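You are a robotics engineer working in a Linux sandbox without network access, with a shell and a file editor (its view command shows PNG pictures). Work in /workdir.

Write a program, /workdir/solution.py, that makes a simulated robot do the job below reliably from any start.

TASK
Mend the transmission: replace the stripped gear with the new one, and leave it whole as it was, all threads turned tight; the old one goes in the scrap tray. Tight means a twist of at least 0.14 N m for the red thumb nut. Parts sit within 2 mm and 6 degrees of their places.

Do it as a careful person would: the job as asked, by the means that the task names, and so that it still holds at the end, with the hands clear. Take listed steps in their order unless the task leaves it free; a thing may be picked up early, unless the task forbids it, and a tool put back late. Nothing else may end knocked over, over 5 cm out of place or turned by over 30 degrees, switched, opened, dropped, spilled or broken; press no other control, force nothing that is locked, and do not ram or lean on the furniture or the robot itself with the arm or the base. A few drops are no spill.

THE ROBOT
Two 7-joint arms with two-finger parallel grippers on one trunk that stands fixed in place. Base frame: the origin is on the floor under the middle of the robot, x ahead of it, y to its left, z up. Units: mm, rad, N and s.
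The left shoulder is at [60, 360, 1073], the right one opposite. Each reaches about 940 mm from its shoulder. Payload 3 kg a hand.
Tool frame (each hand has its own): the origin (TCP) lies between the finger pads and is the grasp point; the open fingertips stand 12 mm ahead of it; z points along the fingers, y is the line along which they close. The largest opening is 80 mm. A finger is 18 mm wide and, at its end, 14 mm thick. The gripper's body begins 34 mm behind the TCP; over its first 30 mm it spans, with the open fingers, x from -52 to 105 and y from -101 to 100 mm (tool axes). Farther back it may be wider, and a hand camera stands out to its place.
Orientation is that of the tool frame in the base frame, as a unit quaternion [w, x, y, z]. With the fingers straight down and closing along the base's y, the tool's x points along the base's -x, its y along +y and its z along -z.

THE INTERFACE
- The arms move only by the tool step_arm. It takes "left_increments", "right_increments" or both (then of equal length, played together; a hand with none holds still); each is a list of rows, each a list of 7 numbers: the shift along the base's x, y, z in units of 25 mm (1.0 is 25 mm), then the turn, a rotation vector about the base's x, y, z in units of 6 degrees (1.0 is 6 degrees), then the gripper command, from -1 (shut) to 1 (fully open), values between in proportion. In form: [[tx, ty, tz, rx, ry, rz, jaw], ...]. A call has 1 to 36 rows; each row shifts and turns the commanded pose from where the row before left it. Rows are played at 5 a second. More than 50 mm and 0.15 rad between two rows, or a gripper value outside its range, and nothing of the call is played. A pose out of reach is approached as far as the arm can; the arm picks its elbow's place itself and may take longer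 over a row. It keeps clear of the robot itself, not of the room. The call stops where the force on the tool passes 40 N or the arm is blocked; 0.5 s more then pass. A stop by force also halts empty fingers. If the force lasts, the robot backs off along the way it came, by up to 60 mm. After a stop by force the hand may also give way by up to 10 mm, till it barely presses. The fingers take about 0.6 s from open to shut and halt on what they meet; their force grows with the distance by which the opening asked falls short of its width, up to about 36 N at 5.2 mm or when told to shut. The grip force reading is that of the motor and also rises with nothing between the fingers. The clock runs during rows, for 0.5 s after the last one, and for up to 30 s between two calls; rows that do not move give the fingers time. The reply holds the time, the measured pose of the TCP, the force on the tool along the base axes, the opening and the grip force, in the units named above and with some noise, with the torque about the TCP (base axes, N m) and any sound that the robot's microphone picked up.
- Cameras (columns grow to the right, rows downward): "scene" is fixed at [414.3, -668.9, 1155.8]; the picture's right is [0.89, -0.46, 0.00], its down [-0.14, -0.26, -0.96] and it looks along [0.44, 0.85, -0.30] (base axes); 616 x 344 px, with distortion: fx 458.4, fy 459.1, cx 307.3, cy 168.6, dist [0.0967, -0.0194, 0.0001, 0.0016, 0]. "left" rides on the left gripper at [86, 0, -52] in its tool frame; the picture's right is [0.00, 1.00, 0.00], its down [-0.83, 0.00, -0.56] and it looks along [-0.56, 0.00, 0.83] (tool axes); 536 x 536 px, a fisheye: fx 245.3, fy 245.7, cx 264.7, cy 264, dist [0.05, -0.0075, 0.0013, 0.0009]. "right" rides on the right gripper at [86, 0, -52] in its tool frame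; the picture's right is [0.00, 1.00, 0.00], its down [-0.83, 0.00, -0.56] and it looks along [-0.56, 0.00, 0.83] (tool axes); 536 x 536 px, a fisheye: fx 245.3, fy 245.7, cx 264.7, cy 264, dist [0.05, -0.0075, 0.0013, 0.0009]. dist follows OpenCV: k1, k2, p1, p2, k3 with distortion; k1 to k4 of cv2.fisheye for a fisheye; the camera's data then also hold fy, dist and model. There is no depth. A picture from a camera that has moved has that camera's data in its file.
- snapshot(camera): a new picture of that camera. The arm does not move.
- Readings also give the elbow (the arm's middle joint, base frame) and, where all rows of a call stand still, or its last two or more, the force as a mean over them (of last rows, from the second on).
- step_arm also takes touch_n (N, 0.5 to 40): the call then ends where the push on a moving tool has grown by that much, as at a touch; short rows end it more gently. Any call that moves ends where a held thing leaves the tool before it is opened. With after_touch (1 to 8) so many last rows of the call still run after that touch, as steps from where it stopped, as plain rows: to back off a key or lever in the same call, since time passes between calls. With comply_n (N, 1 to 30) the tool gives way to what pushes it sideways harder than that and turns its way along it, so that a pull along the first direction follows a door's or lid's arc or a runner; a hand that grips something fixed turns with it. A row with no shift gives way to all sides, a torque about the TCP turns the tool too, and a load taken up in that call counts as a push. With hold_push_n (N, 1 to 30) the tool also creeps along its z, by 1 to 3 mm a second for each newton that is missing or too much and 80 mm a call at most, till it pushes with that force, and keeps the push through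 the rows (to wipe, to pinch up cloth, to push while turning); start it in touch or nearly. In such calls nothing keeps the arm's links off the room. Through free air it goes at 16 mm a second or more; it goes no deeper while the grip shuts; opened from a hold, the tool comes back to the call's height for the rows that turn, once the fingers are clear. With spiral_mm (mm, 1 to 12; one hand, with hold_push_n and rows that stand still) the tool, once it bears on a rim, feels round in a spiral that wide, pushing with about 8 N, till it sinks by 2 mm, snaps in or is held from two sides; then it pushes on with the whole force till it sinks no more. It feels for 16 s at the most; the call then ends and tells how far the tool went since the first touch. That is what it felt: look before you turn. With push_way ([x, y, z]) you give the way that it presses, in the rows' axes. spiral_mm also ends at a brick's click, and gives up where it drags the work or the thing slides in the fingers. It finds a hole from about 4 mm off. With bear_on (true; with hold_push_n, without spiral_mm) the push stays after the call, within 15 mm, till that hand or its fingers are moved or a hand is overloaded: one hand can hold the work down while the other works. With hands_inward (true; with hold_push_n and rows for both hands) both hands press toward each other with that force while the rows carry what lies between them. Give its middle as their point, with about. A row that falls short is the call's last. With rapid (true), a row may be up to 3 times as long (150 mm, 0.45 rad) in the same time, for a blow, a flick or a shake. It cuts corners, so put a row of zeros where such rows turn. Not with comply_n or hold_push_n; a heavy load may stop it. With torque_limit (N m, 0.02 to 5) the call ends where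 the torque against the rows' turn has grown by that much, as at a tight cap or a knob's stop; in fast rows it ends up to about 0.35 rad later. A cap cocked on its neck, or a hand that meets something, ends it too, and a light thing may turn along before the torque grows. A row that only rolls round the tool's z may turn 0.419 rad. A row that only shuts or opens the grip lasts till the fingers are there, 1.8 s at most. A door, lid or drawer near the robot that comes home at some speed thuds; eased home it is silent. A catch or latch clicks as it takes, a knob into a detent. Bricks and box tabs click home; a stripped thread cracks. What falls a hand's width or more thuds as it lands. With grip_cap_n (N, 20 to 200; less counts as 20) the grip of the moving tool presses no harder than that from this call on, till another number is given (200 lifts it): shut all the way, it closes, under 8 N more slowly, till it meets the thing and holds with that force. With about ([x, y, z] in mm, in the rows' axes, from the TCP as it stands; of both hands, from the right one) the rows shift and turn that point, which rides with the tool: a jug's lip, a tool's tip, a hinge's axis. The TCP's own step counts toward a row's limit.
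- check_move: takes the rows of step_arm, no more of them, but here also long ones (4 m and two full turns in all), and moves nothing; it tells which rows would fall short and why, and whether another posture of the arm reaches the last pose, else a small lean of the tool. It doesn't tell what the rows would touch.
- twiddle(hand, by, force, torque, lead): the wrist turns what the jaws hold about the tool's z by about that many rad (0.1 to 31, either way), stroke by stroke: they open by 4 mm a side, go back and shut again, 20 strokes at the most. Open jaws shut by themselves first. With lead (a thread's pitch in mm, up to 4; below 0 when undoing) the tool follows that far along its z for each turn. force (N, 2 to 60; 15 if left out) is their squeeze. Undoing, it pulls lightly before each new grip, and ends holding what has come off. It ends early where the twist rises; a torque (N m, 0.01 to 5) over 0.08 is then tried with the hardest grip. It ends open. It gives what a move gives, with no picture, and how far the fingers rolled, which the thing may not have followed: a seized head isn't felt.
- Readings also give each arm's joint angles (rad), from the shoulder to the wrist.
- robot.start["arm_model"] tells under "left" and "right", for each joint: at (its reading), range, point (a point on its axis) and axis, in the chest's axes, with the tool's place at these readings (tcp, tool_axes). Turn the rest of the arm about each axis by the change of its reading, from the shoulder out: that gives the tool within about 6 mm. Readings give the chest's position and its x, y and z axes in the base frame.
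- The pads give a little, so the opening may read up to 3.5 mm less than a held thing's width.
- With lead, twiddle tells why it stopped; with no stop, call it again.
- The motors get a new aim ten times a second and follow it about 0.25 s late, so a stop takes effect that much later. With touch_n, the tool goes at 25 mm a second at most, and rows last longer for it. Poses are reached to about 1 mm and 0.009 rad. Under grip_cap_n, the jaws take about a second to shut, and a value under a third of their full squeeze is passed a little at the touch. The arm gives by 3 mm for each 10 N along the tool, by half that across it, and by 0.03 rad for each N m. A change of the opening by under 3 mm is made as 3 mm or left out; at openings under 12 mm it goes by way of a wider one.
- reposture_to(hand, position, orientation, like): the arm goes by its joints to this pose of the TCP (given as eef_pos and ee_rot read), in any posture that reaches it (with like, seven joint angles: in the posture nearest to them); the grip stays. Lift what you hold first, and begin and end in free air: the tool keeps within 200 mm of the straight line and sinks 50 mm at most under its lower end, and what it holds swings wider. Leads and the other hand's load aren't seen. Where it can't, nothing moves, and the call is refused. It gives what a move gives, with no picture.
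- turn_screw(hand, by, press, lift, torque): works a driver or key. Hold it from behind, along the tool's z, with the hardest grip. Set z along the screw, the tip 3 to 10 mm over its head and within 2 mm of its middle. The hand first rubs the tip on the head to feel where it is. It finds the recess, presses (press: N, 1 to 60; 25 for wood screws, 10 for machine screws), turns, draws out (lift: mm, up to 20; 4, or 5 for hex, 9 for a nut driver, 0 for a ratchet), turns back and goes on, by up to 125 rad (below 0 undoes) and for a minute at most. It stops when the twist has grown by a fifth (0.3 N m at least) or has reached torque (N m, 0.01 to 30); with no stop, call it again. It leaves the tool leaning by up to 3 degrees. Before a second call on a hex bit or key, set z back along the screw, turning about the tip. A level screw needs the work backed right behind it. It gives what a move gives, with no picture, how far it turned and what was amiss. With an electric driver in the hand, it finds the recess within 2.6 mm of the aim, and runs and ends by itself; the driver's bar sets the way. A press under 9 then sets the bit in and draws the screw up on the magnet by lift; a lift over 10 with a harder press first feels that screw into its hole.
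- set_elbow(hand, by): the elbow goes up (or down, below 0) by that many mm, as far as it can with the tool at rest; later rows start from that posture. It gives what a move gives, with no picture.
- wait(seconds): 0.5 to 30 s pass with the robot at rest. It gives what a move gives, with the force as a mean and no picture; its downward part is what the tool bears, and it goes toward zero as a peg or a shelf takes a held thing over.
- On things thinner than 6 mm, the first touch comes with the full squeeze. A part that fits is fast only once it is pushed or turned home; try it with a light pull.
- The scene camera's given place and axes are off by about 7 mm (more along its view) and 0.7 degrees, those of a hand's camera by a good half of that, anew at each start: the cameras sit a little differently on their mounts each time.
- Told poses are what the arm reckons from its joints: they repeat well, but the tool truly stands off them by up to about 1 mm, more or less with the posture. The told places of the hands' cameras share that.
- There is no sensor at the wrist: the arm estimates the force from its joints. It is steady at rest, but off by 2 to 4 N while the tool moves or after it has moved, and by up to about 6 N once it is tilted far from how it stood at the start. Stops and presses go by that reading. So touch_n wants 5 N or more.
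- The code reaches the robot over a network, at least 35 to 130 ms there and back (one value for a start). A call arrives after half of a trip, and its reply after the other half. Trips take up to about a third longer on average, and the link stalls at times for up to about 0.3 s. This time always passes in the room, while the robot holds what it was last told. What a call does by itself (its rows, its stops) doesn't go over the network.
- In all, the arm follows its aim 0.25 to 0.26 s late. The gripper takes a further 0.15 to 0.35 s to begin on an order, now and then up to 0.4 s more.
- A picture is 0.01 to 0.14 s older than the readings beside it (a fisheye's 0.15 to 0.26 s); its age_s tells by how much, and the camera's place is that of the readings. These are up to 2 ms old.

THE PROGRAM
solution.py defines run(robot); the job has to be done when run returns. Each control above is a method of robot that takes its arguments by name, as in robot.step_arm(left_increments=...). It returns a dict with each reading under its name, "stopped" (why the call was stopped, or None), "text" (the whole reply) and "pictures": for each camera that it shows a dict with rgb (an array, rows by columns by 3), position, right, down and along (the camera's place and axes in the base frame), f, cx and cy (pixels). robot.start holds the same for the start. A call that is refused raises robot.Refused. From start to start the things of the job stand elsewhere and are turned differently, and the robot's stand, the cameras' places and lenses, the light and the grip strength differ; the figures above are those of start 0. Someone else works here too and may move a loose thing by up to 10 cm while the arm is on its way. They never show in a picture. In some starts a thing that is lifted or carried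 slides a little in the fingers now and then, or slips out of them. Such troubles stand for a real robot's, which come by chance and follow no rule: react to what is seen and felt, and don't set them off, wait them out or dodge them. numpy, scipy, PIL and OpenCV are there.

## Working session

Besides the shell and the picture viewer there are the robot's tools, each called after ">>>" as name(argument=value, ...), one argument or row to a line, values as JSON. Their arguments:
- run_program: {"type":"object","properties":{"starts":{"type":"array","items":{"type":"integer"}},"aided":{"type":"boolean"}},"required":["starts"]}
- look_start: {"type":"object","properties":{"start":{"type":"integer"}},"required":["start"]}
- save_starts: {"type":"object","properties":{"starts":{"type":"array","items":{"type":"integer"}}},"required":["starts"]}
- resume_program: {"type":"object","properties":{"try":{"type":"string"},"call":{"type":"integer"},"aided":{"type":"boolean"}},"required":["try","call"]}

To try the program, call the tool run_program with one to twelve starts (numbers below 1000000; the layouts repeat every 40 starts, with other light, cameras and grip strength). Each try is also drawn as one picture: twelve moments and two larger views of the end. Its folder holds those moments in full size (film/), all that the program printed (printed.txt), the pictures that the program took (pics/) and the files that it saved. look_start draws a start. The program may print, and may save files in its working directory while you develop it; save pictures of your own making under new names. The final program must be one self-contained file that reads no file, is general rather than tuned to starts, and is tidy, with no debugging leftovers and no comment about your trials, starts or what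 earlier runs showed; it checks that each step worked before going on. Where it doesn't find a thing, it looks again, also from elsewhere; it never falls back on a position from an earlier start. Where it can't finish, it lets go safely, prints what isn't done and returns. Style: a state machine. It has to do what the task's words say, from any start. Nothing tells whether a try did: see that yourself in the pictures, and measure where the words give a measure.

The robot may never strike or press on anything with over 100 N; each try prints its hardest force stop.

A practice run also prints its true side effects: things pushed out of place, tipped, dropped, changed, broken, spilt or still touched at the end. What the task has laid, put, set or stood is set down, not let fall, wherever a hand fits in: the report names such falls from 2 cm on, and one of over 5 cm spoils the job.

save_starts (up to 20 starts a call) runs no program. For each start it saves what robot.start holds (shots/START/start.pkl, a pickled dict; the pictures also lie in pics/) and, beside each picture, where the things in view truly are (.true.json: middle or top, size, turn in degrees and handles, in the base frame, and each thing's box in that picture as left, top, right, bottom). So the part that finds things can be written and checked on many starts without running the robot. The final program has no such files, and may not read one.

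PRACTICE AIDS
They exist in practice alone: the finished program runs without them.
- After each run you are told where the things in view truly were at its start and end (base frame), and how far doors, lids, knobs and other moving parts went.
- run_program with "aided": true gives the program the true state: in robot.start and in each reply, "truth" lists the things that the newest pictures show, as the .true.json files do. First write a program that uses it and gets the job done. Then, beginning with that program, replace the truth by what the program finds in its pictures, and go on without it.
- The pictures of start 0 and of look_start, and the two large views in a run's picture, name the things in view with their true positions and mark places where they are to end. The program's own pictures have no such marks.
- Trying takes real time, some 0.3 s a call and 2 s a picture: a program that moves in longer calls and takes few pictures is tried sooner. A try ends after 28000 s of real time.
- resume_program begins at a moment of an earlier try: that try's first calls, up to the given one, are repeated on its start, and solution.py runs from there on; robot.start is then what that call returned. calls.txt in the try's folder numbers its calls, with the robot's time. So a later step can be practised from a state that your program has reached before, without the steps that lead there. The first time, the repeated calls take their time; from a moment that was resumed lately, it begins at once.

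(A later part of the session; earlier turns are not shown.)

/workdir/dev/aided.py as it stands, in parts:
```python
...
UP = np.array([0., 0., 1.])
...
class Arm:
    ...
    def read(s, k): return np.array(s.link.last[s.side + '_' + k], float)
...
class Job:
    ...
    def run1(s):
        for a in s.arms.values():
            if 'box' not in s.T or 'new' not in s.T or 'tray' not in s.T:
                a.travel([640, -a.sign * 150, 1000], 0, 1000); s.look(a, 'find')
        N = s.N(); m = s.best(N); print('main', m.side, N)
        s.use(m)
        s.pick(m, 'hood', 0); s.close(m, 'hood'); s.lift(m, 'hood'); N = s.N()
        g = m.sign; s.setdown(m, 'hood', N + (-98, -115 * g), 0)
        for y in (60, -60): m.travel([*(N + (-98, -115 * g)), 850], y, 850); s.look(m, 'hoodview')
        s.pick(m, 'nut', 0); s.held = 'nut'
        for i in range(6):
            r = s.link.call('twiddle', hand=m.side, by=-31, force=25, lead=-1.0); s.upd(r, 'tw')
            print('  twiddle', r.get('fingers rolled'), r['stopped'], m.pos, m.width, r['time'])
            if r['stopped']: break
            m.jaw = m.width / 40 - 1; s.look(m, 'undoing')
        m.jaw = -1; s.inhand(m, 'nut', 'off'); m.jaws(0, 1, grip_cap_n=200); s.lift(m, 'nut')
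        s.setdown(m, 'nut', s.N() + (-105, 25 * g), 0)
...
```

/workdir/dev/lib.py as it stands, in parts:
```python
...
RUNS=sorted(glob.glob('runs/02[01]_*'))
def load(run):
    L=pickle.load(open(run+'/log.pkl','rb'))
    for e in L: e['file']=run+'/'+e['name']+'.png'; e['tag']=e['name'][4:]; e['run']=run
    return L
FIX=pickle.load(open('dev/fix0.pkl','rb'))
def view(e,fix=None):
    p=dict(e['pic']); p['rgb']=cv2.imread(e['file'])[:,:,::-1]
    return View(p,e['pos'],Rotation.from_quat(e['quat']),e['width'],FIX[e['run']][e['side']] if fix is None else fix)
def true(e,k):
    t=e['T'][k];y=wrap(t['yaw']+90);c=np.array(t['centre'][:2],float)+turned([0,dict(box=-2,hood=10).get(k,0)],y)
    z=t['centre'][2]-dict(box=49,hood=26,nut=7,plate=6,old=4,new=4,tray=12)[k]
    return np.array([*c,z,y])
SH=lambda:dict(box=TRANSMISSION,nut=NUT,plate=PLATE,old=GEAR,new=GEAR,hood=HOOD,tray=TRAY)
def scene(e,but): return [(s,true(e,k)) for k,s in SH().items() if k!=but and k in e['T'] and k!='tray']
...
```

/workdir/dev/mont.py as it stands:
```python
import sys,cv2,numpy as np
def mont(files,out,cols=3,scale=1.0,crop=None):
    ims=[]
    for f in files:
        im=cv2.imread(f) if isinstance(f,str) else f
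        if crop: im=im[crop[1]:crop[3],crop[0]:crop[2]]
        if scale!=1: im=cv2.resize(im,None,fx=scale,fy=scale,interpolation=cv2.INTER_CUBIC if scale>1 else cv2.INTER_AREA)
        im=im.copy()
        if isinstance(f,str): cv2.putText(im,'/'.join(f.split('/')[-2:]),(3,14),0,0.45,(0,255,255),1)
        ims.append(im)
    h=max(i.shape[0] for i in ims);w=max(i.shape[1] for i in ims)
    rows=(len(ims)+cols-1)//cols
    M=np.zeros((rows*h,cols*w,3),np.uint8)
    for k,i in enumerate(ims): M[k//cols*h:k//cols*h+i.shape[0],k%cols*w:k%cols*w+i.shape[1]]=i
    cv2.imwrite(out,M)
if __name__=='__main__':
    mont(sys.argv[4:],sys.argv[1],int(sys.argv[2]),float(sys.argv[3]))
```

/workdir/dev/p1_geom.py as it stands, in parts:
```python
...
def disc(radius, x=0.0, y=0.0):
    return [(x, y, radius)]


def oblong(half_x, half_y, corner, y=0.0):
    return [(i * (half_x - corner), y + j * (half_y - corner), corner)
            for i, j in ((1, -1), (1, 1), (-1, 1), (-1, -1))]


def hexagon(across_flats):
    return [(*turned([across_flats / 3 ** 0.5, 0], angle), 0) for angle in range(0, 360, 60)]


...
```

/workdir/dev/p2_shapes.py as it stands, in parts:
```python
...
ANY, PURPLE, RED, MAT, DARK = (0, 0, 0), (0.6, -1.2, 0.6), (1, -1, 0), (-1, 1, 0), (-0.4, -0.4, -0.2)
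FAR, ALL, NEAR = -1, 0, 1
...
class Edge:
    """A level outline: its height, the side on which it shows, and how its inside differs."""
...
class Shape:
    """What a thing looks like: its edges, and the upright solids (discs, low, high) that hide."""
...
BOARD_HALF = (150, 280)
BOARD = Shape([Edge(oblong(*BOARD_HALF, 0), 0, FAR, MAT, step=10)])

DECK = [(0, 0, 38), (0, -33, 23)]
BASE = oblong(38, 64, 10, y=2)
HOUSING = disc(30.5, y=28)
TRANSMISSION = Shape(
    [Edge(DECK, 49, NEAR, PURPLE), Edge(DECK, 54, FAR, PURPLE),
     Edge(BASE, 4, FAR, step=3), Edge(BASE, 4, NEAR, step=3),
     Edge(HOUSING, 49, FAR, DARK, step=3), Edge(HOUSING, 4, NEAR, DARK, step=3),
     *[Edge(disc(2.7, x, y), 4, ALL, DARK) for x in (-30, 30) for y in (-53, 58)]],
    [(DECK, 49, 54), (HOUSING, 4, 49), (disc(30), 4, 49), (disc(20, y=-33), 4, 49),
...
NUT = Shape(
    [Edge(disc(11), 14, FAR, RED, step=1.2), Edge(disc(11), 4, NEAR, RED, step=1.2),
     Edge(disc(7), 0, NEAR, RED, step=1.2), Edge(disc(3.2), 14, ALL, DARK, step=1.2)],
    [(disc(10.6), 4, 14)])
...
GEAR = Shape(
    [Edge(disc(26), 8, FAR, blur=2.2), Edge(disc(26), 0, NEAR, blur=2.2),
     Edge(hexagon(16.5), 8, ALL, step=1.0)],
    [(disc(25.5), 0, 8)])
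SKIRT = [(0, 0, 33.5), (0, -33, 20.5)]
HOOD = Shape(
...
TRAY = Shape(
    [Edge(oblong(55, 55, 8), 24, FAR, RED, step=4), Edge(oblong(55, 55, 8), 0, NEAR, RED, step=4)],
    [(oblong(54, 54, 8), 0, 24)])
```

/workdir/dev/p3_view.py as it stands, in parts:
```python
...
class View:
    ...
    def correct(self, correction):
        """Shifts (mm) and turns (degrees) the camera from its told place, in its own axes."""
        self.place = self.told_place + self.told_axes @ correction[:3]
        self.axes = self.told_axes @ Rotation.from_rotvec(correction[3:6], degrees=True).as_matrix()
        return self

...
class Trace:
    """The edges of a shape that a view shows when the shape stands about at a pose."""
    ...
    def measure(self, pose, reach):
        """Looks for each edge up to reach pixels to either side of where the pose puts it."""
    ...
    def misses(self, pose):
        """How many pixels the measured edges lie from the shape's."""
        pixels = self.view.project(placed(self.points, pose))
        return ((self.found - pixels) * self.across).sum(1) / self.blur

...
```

View /workdir/m.png

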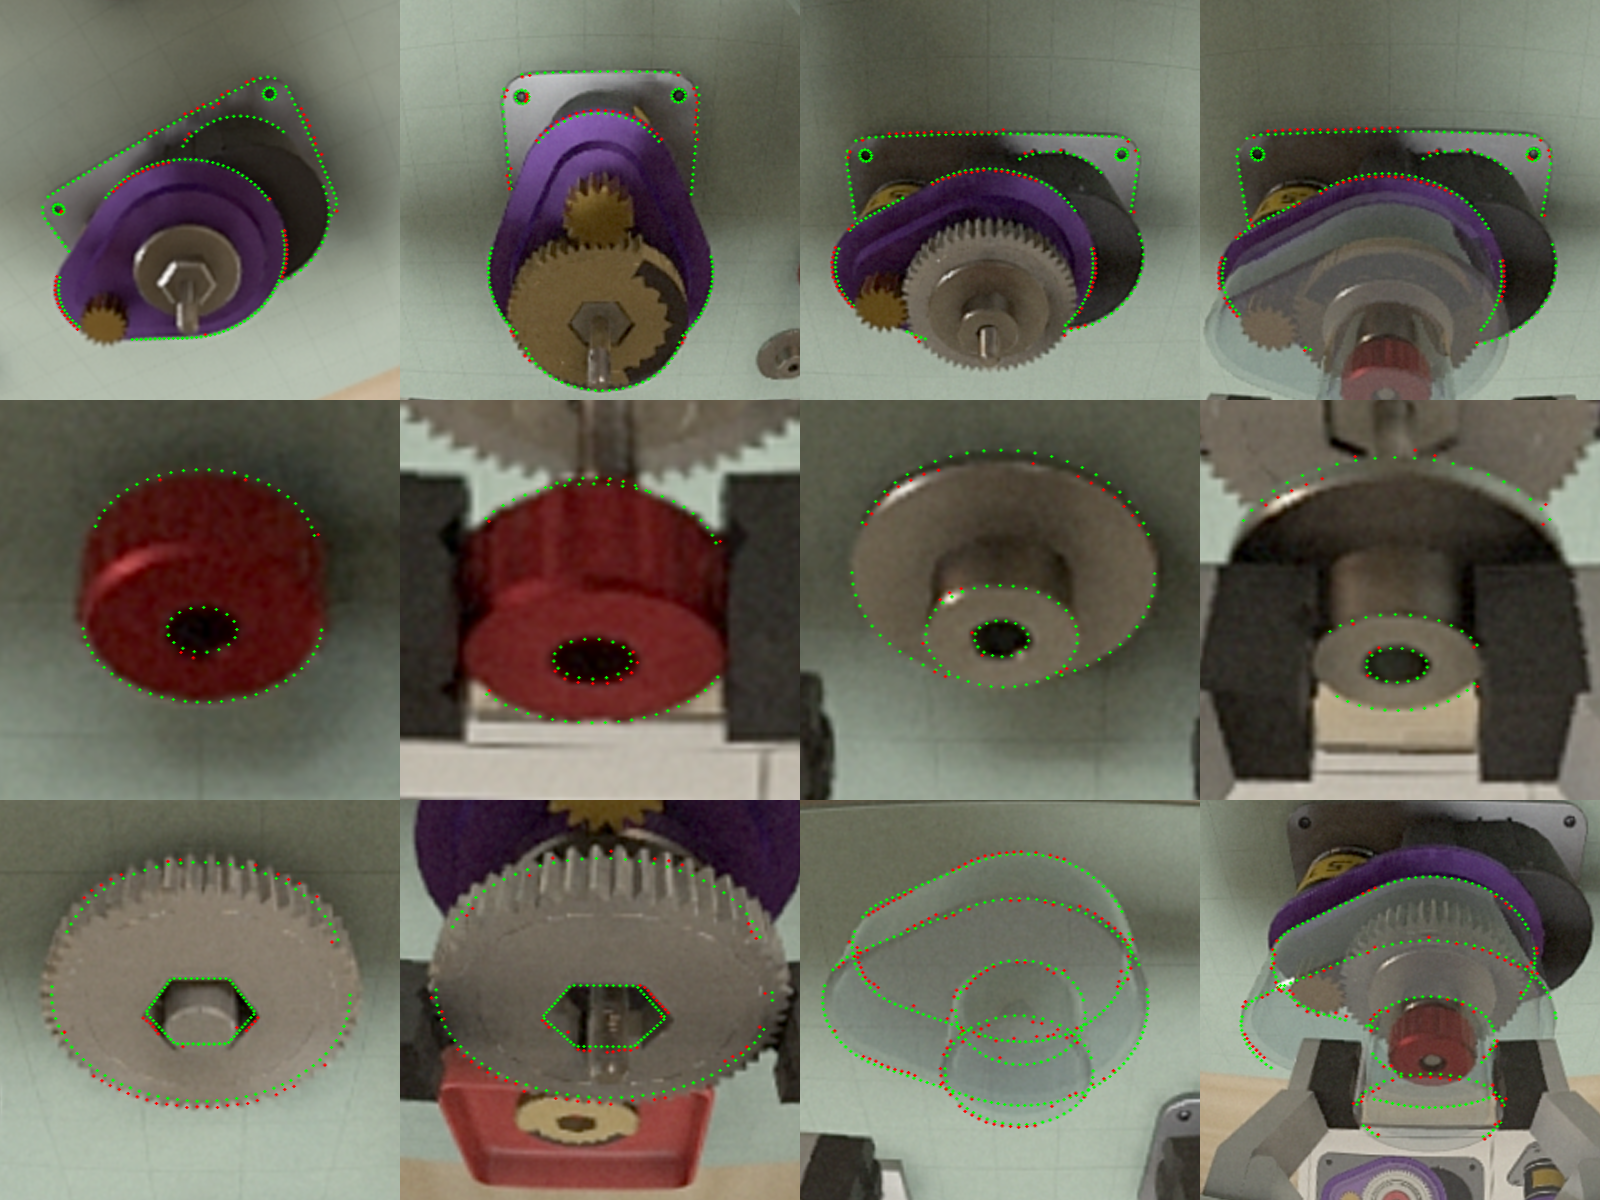

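```bash
cd /workdir; cat > dev/dims.py <<'E'
from lib import *
import random
names=sys.argv[1].split(',') if len(sys.argv)>1 else None
def basis(shape,idx):
    """columns: (label, 3D displacement per point)"""
    out=[];P=shape.points[idx];Nn=shape.normals[idx];ow=shape.owner[idx]
    for j,e in enumerate(shape.edges):
        m=(ow==j)[:,None]*1.0;d=np.array(e.discs,float);lab='%d:z%g,s%d,r%g'%(j,e.z,e.side,d[0,2])
        out.append((lab+' dz',m*UP))
        if len(d)==2:
            s=np.clip(((P[:,1]-d[0,2]*Nn[:,1])/(d[1,1]+(d[1,2]-d[0,2])*Nn[:,1])),0,1)[:,None]
            out+=[(lab+' r0',m*(1-s)*Nn),(lab+' r1',m*s*Nn),(lab+' y1',m*s*np.array([0,1,0]))]
        elif len(d)==4:
            out+=[(lab+' hx',m*np.sign(P[:,:1])*[1,0,0]),(lab+' hy',m*np.sign(P[:,1:2]-2)*[0,1,0]),(lab+' y',m*np.array([0,1,0])),(lab+' corner',m*Nn*(1-abs(Nn[:,:1])-abs(Nn[:,1:2])))]
        else:
            out.append((lab+' r',m*Nn))
            if len(d)==1 and d[0,1]: out.append((lab+' y',m*np.array([0,1,0])))
            if len(d)==1 and d[0,0]: out.append((lab+' x',m*np.array([1,0,0])))
    return out
shapes=SH();key={k:('new' if k=='old' else k) for k in shapes}
labels=[(k,l) for k in shapes if k!='old' for l,_ in basis(shapes[k],np.arange(3))];col={l:i for i,l in enumerate(labels)}
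H=np.zeros((len(labels),)*2);g=np.zeros(len(labels));stat={};cams={}
random.seed(0)
for run in RUNS:
    L=load(run);B=np.array([*(np.array(L[0]['T']['box']['centre'][:2])+(5,-2)),748,0])
    for e in L:
        if not e['tag'].startswith(('cal','near','entry','grip','over','hoodview','above')): continue
        fix=FIX[run][e['side']].copy();v=view(e);ks=[k for k in shapes if k in e['T'] and NAME[k] in e['seen'] and e['T'][k]['tilt']<2]
        hood_on='hood' in ks and gap(true(e,'hood'),true(e,'box'))<9
        held=e['tag'].split('_')[-1] if e['tag'].startswith(('entry','grip','above')) else None
        ks=[k for k in ks if (gap(true(e,k),v.place)<190) and k!='old' and not(hood_on and k in('new','plate','nut','hood') and k!=held and gap(true(e,k),true(e,'box'))<9)]
        p0={k:true(e,k) for k in ks};pose={k:p0[k].copy() for k in ks};x=fix.copy()
        for k in ks:
            if k=='hood' and k!=held: p0[k][2]=pose[k][2]=748
        for reach in(5,3,2):
            v.correct(x);tr={k:Trace(v,shapes[k],pose[k],scene(e,k)) for k in ks};tr['B']=Trace(v,BOARD,B,scene(e,None)+[(TRAY,true(e,'tray'))] if 'tray' in e['T'] else []);pose['B']=B
            rows=[];rs=[];ws=[];gl=[];own=[]
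            for k,t in tr.items():
                if len(t.index)<5: continue
                t.measure(pose[k],reach);r=t.misses(pose[k]);J=np.zeros((len(r),6+4*len(ks)));G=np.zeros((len(r),len(labels)))
                for i in range(6):
                    d=np.zeros(6);d[i]=.01;v.correct(x+d);J[:,i]=(t.misses(pose[k])-r)/.01
                v.correct(x)
                if k!='B':
                    for i in range(4):
                        d=np.zeros(4);d[i]=.01;J[:,6+4*ks.index(k)+i]=(t.misses(pose[k]+d)-r)/.01
                    if reach==2:
                        P=t.points.copy()
                        for l,D in basis(shapes[k],t.index):
                            t.points=P+.01*D;G[:,col[(key[k],l)]]=(t.misses(pose[k])-r)/.01
                        t.points=P
                        for j in np.unique(shapes[k].owner[t.index]):
                            m=shapes[k].owner[t.index]==j;stat.setdefault((k,j),[]).append(np.c_[r[m],t.strength[m]])
                rows.append(J);rs.append(r);ws.append(t.strength/(1+(r/(.4*reach))**2)/.3**2*(.05 if k in('hood','tray') else 1));gl.append(G)
            if not rows: break
            J=np.concatenate(rows);r=np.concatenate(rs);w=np.concatenate(ws);G=np.concatenate(gl)
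            sig=np.r_[[.4]*3,[.08]*3,np.array([[.15,.15,.2 if k==held else .03,.3] for k in ks]).ravel()]
            off=np.r_[x-fix,np.array([pose[k]-p0[k] for k in ks]).ravel()]
            A=J.T@(J*w[:,None])+np.diag(1/sig**2);b=J.T@(w*r)+off/sig**2
            d=-np.linalg.solve(A,b);x=x+d[:6]
            for i,k in enumerate(ks): pose[k]=pose[k]+d[6+4*i:10+4*i]
        else:
            C=G.T@(J*w[:,None]);H+=G.T@(G*w[:,None])-C@np.linalg.solve(A,C.T);g+=G.T@(w*r)-C@np.linalg.solve(A,b)
            cams[e['file']]=x
pickle.dump(cams,open('dev/cams.pkl','wb'))
d=-np.linalg.solve(H+np.eye(len(H))*20,g)
for k in shapes:
    if k=='old' or (names and k not in names): continue
    for j,e in enumerate(shapes[k].edges):
        s=np.concatenate(stat.get((k,j),[np.zeros((1,2))]));ls=[(l,d[i]) for i,(kk,l) in enumerate(labels) if kk==k and l.startswith('%d:'%j)]
        print(k,ls[0][0].split()[0],' '.join('%s %+.2f'%(l.split()[1],x) for l,x in ls),'| n',len(s),'mad %.2f str %.2f'%(np.median(abs(s[:,0])),s[:,1].mean()))
E
cat >> dev/lib.py <<'E'
NAME = dict(hood='clear gear hood', nut='red thumb nut', plate='pressure plate', old='stripped gear', new='new gear', tray='scrap tray', box='transmission')
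E
sed -i 's/Edge(disc(26), 8, FAR, blur=2.2), Edge(disc(26), 0, NEAR, blur=2.2)/Edge(disc(27), 8, FAR, blur=2.2), Edge(disc(27), 0, NEAR, blur=2.2)/' dev/p2_shapes.py
time python3 dev/dims.py
```

```text
box 0:z49,s1,r38 dz +2.01 r0 -0.51 r1 +0.02 y1 -1.02 | n 16748 mad 0.64 str 0.98
box 1:z54,s-1,r38 dz +0.32 r0 -0.13 r1 +0.27 y1 -1.16 | n 19607 mad 0.66 str 0.84
box 2:z4,s-1,r10 dz +1.02 hx -0.40 hy -0.28 y -0.47 corner +0.60 | n 11104 mad 0.52 str 0.94
box 3:z4,s1,r10 dz +0.16 hx -0.61 hy -0.56 y -0.07 corner +0.43 | n 14913 mad 0.53 str 0.98
box 4:z49,s-1,r30.5 dz +0.52 r -0.38 y -0.47 | n 7543 mad 0.49 str 0.98
box 5:z4,s1,r30.5 dz +1.17 r -0.31 y -0.59 | n 5105 mad 0.45 str 0.84
box 6:z4,s0,r2.7 dz +1.24 r -0.19 y -0.28 x +0.13 | n 4399 mad 0.32 str 1.00
box 7:z4,s0,r2.7 dz +1.52 r -0.17 y -0.79 x -0.06 | n 3919 mad 0.33 str 1.00
box 8:z4,s0,r2.7 dz +1.72 r -0.21 y -0.06 x +0.42 | n 1241 mad 0.57 str 0.99
box 9:z4,s0,r2.7 dz +1.59 r -0.25 y -0.69 x +0.14 | n 838 mad 0.38 str 0.98
nut 0:z14,s-1,r11 dz +0.28 r -0.24 | n 10390 mad 0.54 str 1.00
nut 1:z4,s1,r11 dz +1.19 r -0.44 | n 8234 mad 0.97 str 0.90
nut 2:z0,s1,r7 dz +1.41 r -0.53 | n 1283 mad 1.40 str 0.79
nut 3:z14,s0,r3.2 dz +0.75 r -0.02 | n 6151 mad 0.33 str 0.98
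plate 0:z3,s-1,r19 dz +0.68 r -0.11 | n 6268 mad 0.27 str 0.93
plate 1:z0,s1,r19 dz +0.83 r -0.29 | n 6763 mad 0.63 str 0.93
plate 2:z12,s0,r9 dz +0.71 r -0.05 | n 9027 mad 0.52 str 0.89
plate 3:z12,s0,r3.2 dz +0.68 r +0.01 | n 4092 mad 0.49 str 0.89
new 0:z8,s-1,r27 dz +0.87 r -0.08 | n 6342 mad 0.26 str 0.95
new 1:z0,s1,r27 dz +0.73 r +0.30 | n 5897 mad 0.58 str 0.69
new 2:z8,s0,r0 dz +0.63 r +0.29 | n 8140 mad 0.64 str 0.92
hood 0:z0,s1,r33.5 dz +0.65 r0 +0.11 r1 -0.71 y1 -0.32 | n 16327 mad 0.72 str 0.55
hood 1:z0,s-1,r33.5 dz -0.27 r0 +0.15 r1 +0.35 y1 +0.37 | n 23410 mad 1.14 str 0.33
hood 2:z30,s1,r33.5 dz +0.36 r0 -0.02 r1 -0.30 y1 -0.25 | n 15193 mad 0.95 str 0.74
hood 3:z30,s-1,r33.5 dz -0.47 r0 +0.14 r1 -0.86 y1 -0.30 | n 18043 mad 0.93 str 0.74
hood 4:z30,s1,r17 dz -0.21 r -0.44 | n 8135 mad 0.92 str 0.48
hood 5:z30,s-1,r17 dz -0.08 r +0.03 | n 8864 mad 0.78 str 0.39
hood 6:z52.5,s1,r17 dz +0.32 r -0.01 | n 7272 mad 0.95 str 0.63
hood 7:z52.5,s-1,r17 dz +0.34 r +0.03 | n 7262 mad 0.56 str 0.83
tray 0:z24,s-1,r8 dz -0.02 hx +0.01 hy -0.11 y +0.20 corner +0.32 | n 1689 mad 0.22 str 0.99
tray 1:z0,s1,r8 dz +0.17 hx -0.74 hy -0.07 y +0.07 corner -0.00 | n 2145 mad 5.00 str 0.09
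real	0m45.597s
user	1m24.011s
sys	0m0.720s
```

```bash
cd /workdir; python3 - <<'E'
s=open('dev/p2_shapes.py').read()
s=s.replace("BOARD = Shape([Edge(oblong(*BOARD_HALF, 0), 0, FAR, MAT, step=10)])","BOARD = Shape([Edge(oblong(*BOARD_HALF, 0), -0.7, FAR, MAT, step=10)])")
s=s.replace("DECK = [(0, 0, 38), (0, -33, 23)]","DECK = [(0, 0, 37.8), (0, -34, 23.1)]")
s=s.replace("Edge(DECK, 49, NEAR, PURPLE), Edge(DECK, 54, FAR, PURPLE)","Edge(DECK, 50.3, NEAR, PURPLE), Edge(DECK, 53.7, FAR, PURPLE)")
s=s.replace("BASE = oblong(38, 64, 10, y=2)","BASE = oblong(37.5, 63.6, 10.5, y=1.7)").replace("disc(30.5, y=28)","disc(30.2, y=27.5)")
s=s.replace("Edge(disc(2.7, x, y), 4, ALL, DARK) for x in (-30, 30) for y in (-53, 58)","Edge(disc(2.5, x, y), 4.7, ALL, DARK) for x in (-30, 30) for y in (-53.3, 57.3)")
s=s.replace("Edge(disc(11), 14, FAR, RED, step=1.2), Edge(disc(11), 4, NEAR, RED, step=1.2)","Edge(disc(10.8), 13.6, FAR, RED, step=1.2), Edge(disc(10.8), 4.7, NEAR, RED, step=1.2)").replace("Edge(disc(7), 0, NEAR, RED","Edge(disc(6.5), 0.5, NEAR, RED")
s=s.replace("hexagon(16.5)","hexagon(17.1)").replace("(0, -33, 20.5)]","(0, -33.3, 19.8)]")
open('dev/p2_shapes.py','w').write(s)
E
cat >> dev/p3_view.py <<'E'


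def calibrate(views, board):
    """Finds the camera's correction, and the board's place, from the board's edges in the views."""
    def unpack(values):
        return values[:6], np.array([values[6], values[7], board[2], values[8]])

    def residuals(values):
        correction, pose = unpack(values)
        for view in views:
            view.correct(correction)
        return np.concatenate([t.residuals(pose) for t in traces] + [correction / ([4] * 3 + [0.08] * 3)])

    values = np.r_[np.zeros(6), board[0], board[1], board[3]]
    for reach in (16, 6, 3):
        correction, pose = unpack(values)
        traces = [Trace(view.correct(correction), BOARD, pose) for view in views]
        for trace in traces:
            trace.measure(pose, reach)
            trace.blur = trace.blur * reach / 3
        values = least_squares(residuals, values, max_nfev=30).x
    correction, pose = unpack(values)
    misses = residuals(values)[:-6]
    strong = np.concatenate([t.strength for t in traces]) > 0.3
    return correction, pose, float(np.mean(strong & (abs(misses) < 1)))
E
cat > dev/t3.py <<'E'
from lib import *
out={}
for run in RUNS:
    L=load(run);out[run]={};B=np.array([*(np.array(L[0]['T']['box']['centre'][:2])+(5,-2)),748,0])
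    for side in('left','right'):
        es=[e for e in L if e['side']==side and e['tag'].startswith('cal')]
        if es:
            f,b,q=calibrate([view(e,np.zeros(6)) for e in es],B+[3,-4,0,1]);out[run][side]=f;print(run[5:],side[0],f,b-B,round(q,2))
pickle.dump(out,open('dev/fix0.pkl','wb'))
E
python3 dev/t3.py; python3 dev/dims.py box,nut,plate,new
```

```text
020_start0 l [ 1.65  0.41 -5.13 -0.25  0.24  0.17] [-0.7   1.67  0.   -0.15] 0.94
020_start0 r [ 1.42  0.39  4.62 -0.14  0.04  0.02] [ 1.09  0.23  0.   -0.53] 0.92
020_start1 l [-1.57 -2.17  4.1   0.27 -0.24 -0.16] [0.86 2.21 0.   0.  ] 0.93
020_start1 r [-0.27  0.96  4.23  0.18  0.1   0.07] [-0.7   0.26  0.   -0.12] 0.92
021_start10 l [-3.84  0.69 -0.62 -0.62 -0.19 -0.12] [-1.54  1.35  0.   -0.31] 0.7
021_start10 r [-2.57 -2.   -5.85  0.02  0.19  0.12] [ 1.06  1.41  0.   -0.17] 0.89
021_start11 l [-2.14  0.39  7.78  0.29 -0.2  -0.12] [-0.67 -0.69  0.   -0.16] 0.8
021_start11 r [ 2.12  2.49  1.02  0.24 -0.09 -0.08] [ 0.3  -0.24  0.    0.06] 0.93
021_start12 l [-0.05  4.17 -0.19 -0.11  0.2   0.14] [ 0.44 -1.34  0.    0.09] 0.92
021_start12 r [ 2.28 -0.91  4.12 -0.08 -0.05 -0.03] [-0.91 -0.29  0.   -0.16] 0.92
021_start13 l [ 6.56  0.44 -0.66 -0.29 -0.42 -0.29] [-0.91 -0.2   0.   -0.09] 0.95
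021_start13 r [-1.13 -0.63 -8.09 -0.08 -0.22 -0.15] [-0.16 -0.63  0.    0.25] 0.81
021_start3 l [ 4.08  1.82 -4.91 -0.15  0.17  0.11] [0.62 0.23 0.   0.15] 0.94
021_start3 r [ 2.99 -0.29 -3.97  0.04  0.09  0.06] [ 0.27 -2.23  0.    0.01] 0.87
021_start31 l [-0.17 -3.31  3.66  0.13  0.27  0.19] [0.34 1.96 0.   0.22] 0.71
021_start31 r [-0.01 -2.22  3.56  0.11  0.14  0.09] [ 1.04  0.02  0.   -0.23] 0.94
021_start4 l [ 1.46 -3.83  1.53  0.09  0.02  0.02] [-0.91 -2.01  0.   -0.15] 0.91
021_start4 r [-2.12 -2.93 -1.22 -0.1  -0.35 -0.23] [-0.1   0.62  0.   -0.12] 0.93
021_start5 l [ 1.07 -0.81 -0.3   0.01 -0.36 -0.25] [ 0.53 -0.85  0.    0.34] 0.9
021_start5 r [  0.5    2.77 -10.36  -0.04  -0.18  -0.13] [-0.58  0.62  0.   -0.18] 0.9
021_start6 l [-2.05 -1.95  0.71  0.3  -0.04 -0.03] [0.36 0.93 0.   0.02] 0.94
021_start6 r [ 1.65  3.34 -4.92 -0.21 -0.01 -0.01] [0.14 0.43 0.   0.71] 0.93
021_start7 r [ 0.96 -1.76 -4.04 -0.15 -0.31 -0.21] [ 0.21  0.53  0.   -0.27] 0.93
021_start8 l [-1.91 -0.7  -4.92 -0.01 -0.17 -0.12] [0.7  0.94 0.   0.58] 0.88
021_start8 r [ 1.64  2.83 -1.97 -0.12  0.05  0.03] [-0.37 -0.88  0.   -0.12] 0.9
021_start9 l [ 0.1   1.06  1.98 -0.11  0.23  0.16] [-0.97 -1.57  0.    0.09] 0.94
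021_start9 r [4.71 2.56 3.3  0.01 0.11 0.07] [ 0.28 -0.72  0.   -0.05] 0.94
box 0:z50.3,s1,r37.8 dz +0.39 r0 -0.39 r1 -0.23 y1 -0.40 | n 14138 mad 0.34 str 0.99
box 1:z53.7,s-1,r37.8 dz +0.07 r0 +0.03 r1 +0.15 y1 -0.29 | n 19597 mad 0.36 str 0.86
box 2:z4,s-1,r10.5 dz +0.71 hx -0.16 hy -0.07 y -0.21 corner +0.92 | n 10411 mad 0.49 str 0.94
box 3:z4,s1,r10.5 dz -0.04 hx -0.18 hy -0.16 y +0.21 corner +0.84 | n 14523 mad 0.37 str 0.98
box 4:z49,s-1,r30.2 dz +0.03 r -0.17 y -0.04 | n 7356 mad 0.31 str 0.99
box 5:z4,s1,r30.2 dz +0.70 r -0.06 y -0.22 | n 5028 mad 0.53 str 0.83
box 6:z4.7,s0,r2.5 dz +0.11 r -0.01 y -0.01 x +0.14 | n 4397 mad 0.22 str 1.00
box 7:z4.7,s0,r2.5 dz +0.41 r +0.00 y -0.21 x +0.01 | n 3925 mad 0.20 str 1.00
box 8:z4.7,s0,r2.5 dz +0.45 r +0.00 y +0.17 x +0.37 | n 1231 mad 0.34 str 1.00
box 9:z4.7,s0,r2.5 dz +0.57 r -0.06 y -0.11 x +0.10 | n 855 mad 0.24 str 0.97
nut 0:z13.6,s-1,r10.8 dz +0.10 r -0.10 | n 10222 mad 0.25 str 1.00
nut 1:z4.7,s1,r10.8 dz +0.08 r -0.27 | n 8147 mad 0.37 str 0.96
nut 2:z0.5,s1,r6.5 dz +0.47 r -0.37 | n 510 mad 1.18 str 0.86
nut 3:z14,s0,r3.2 dz +0.20 r -0.01 | n 6167 mad 0.32 str 0.98
plate 0:z3,s-1,r19 dz +0.25 r -0.13 | n 6267 mad 0.31 str 0.93
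plate 1:z0,s1,r19 dz +0.46 r -0.26 | n 6747 mad 0.59 str 0.94
plate 2:z12,s0,r9 dz +0.31 r -0.06 | n 9014 mad 0.50 str 0.91
plate 3:z12,s0,r3.2 dz +0.27 r +0.02 | n 4087 mad 0.48 str 0.90
new 0:z8,s-1,r27 dz +0.34 r -0.00 | n 6348 mad 0.21 str 0.96
new 1:z0,s1,r27 dz +0.36 r +0.33 | n 5876 mad 0.59 str 0.69
new 2:z8,s0,r0 dz +0.36 r +0.19 | n 8112 mad 0.33 str 0.93
```

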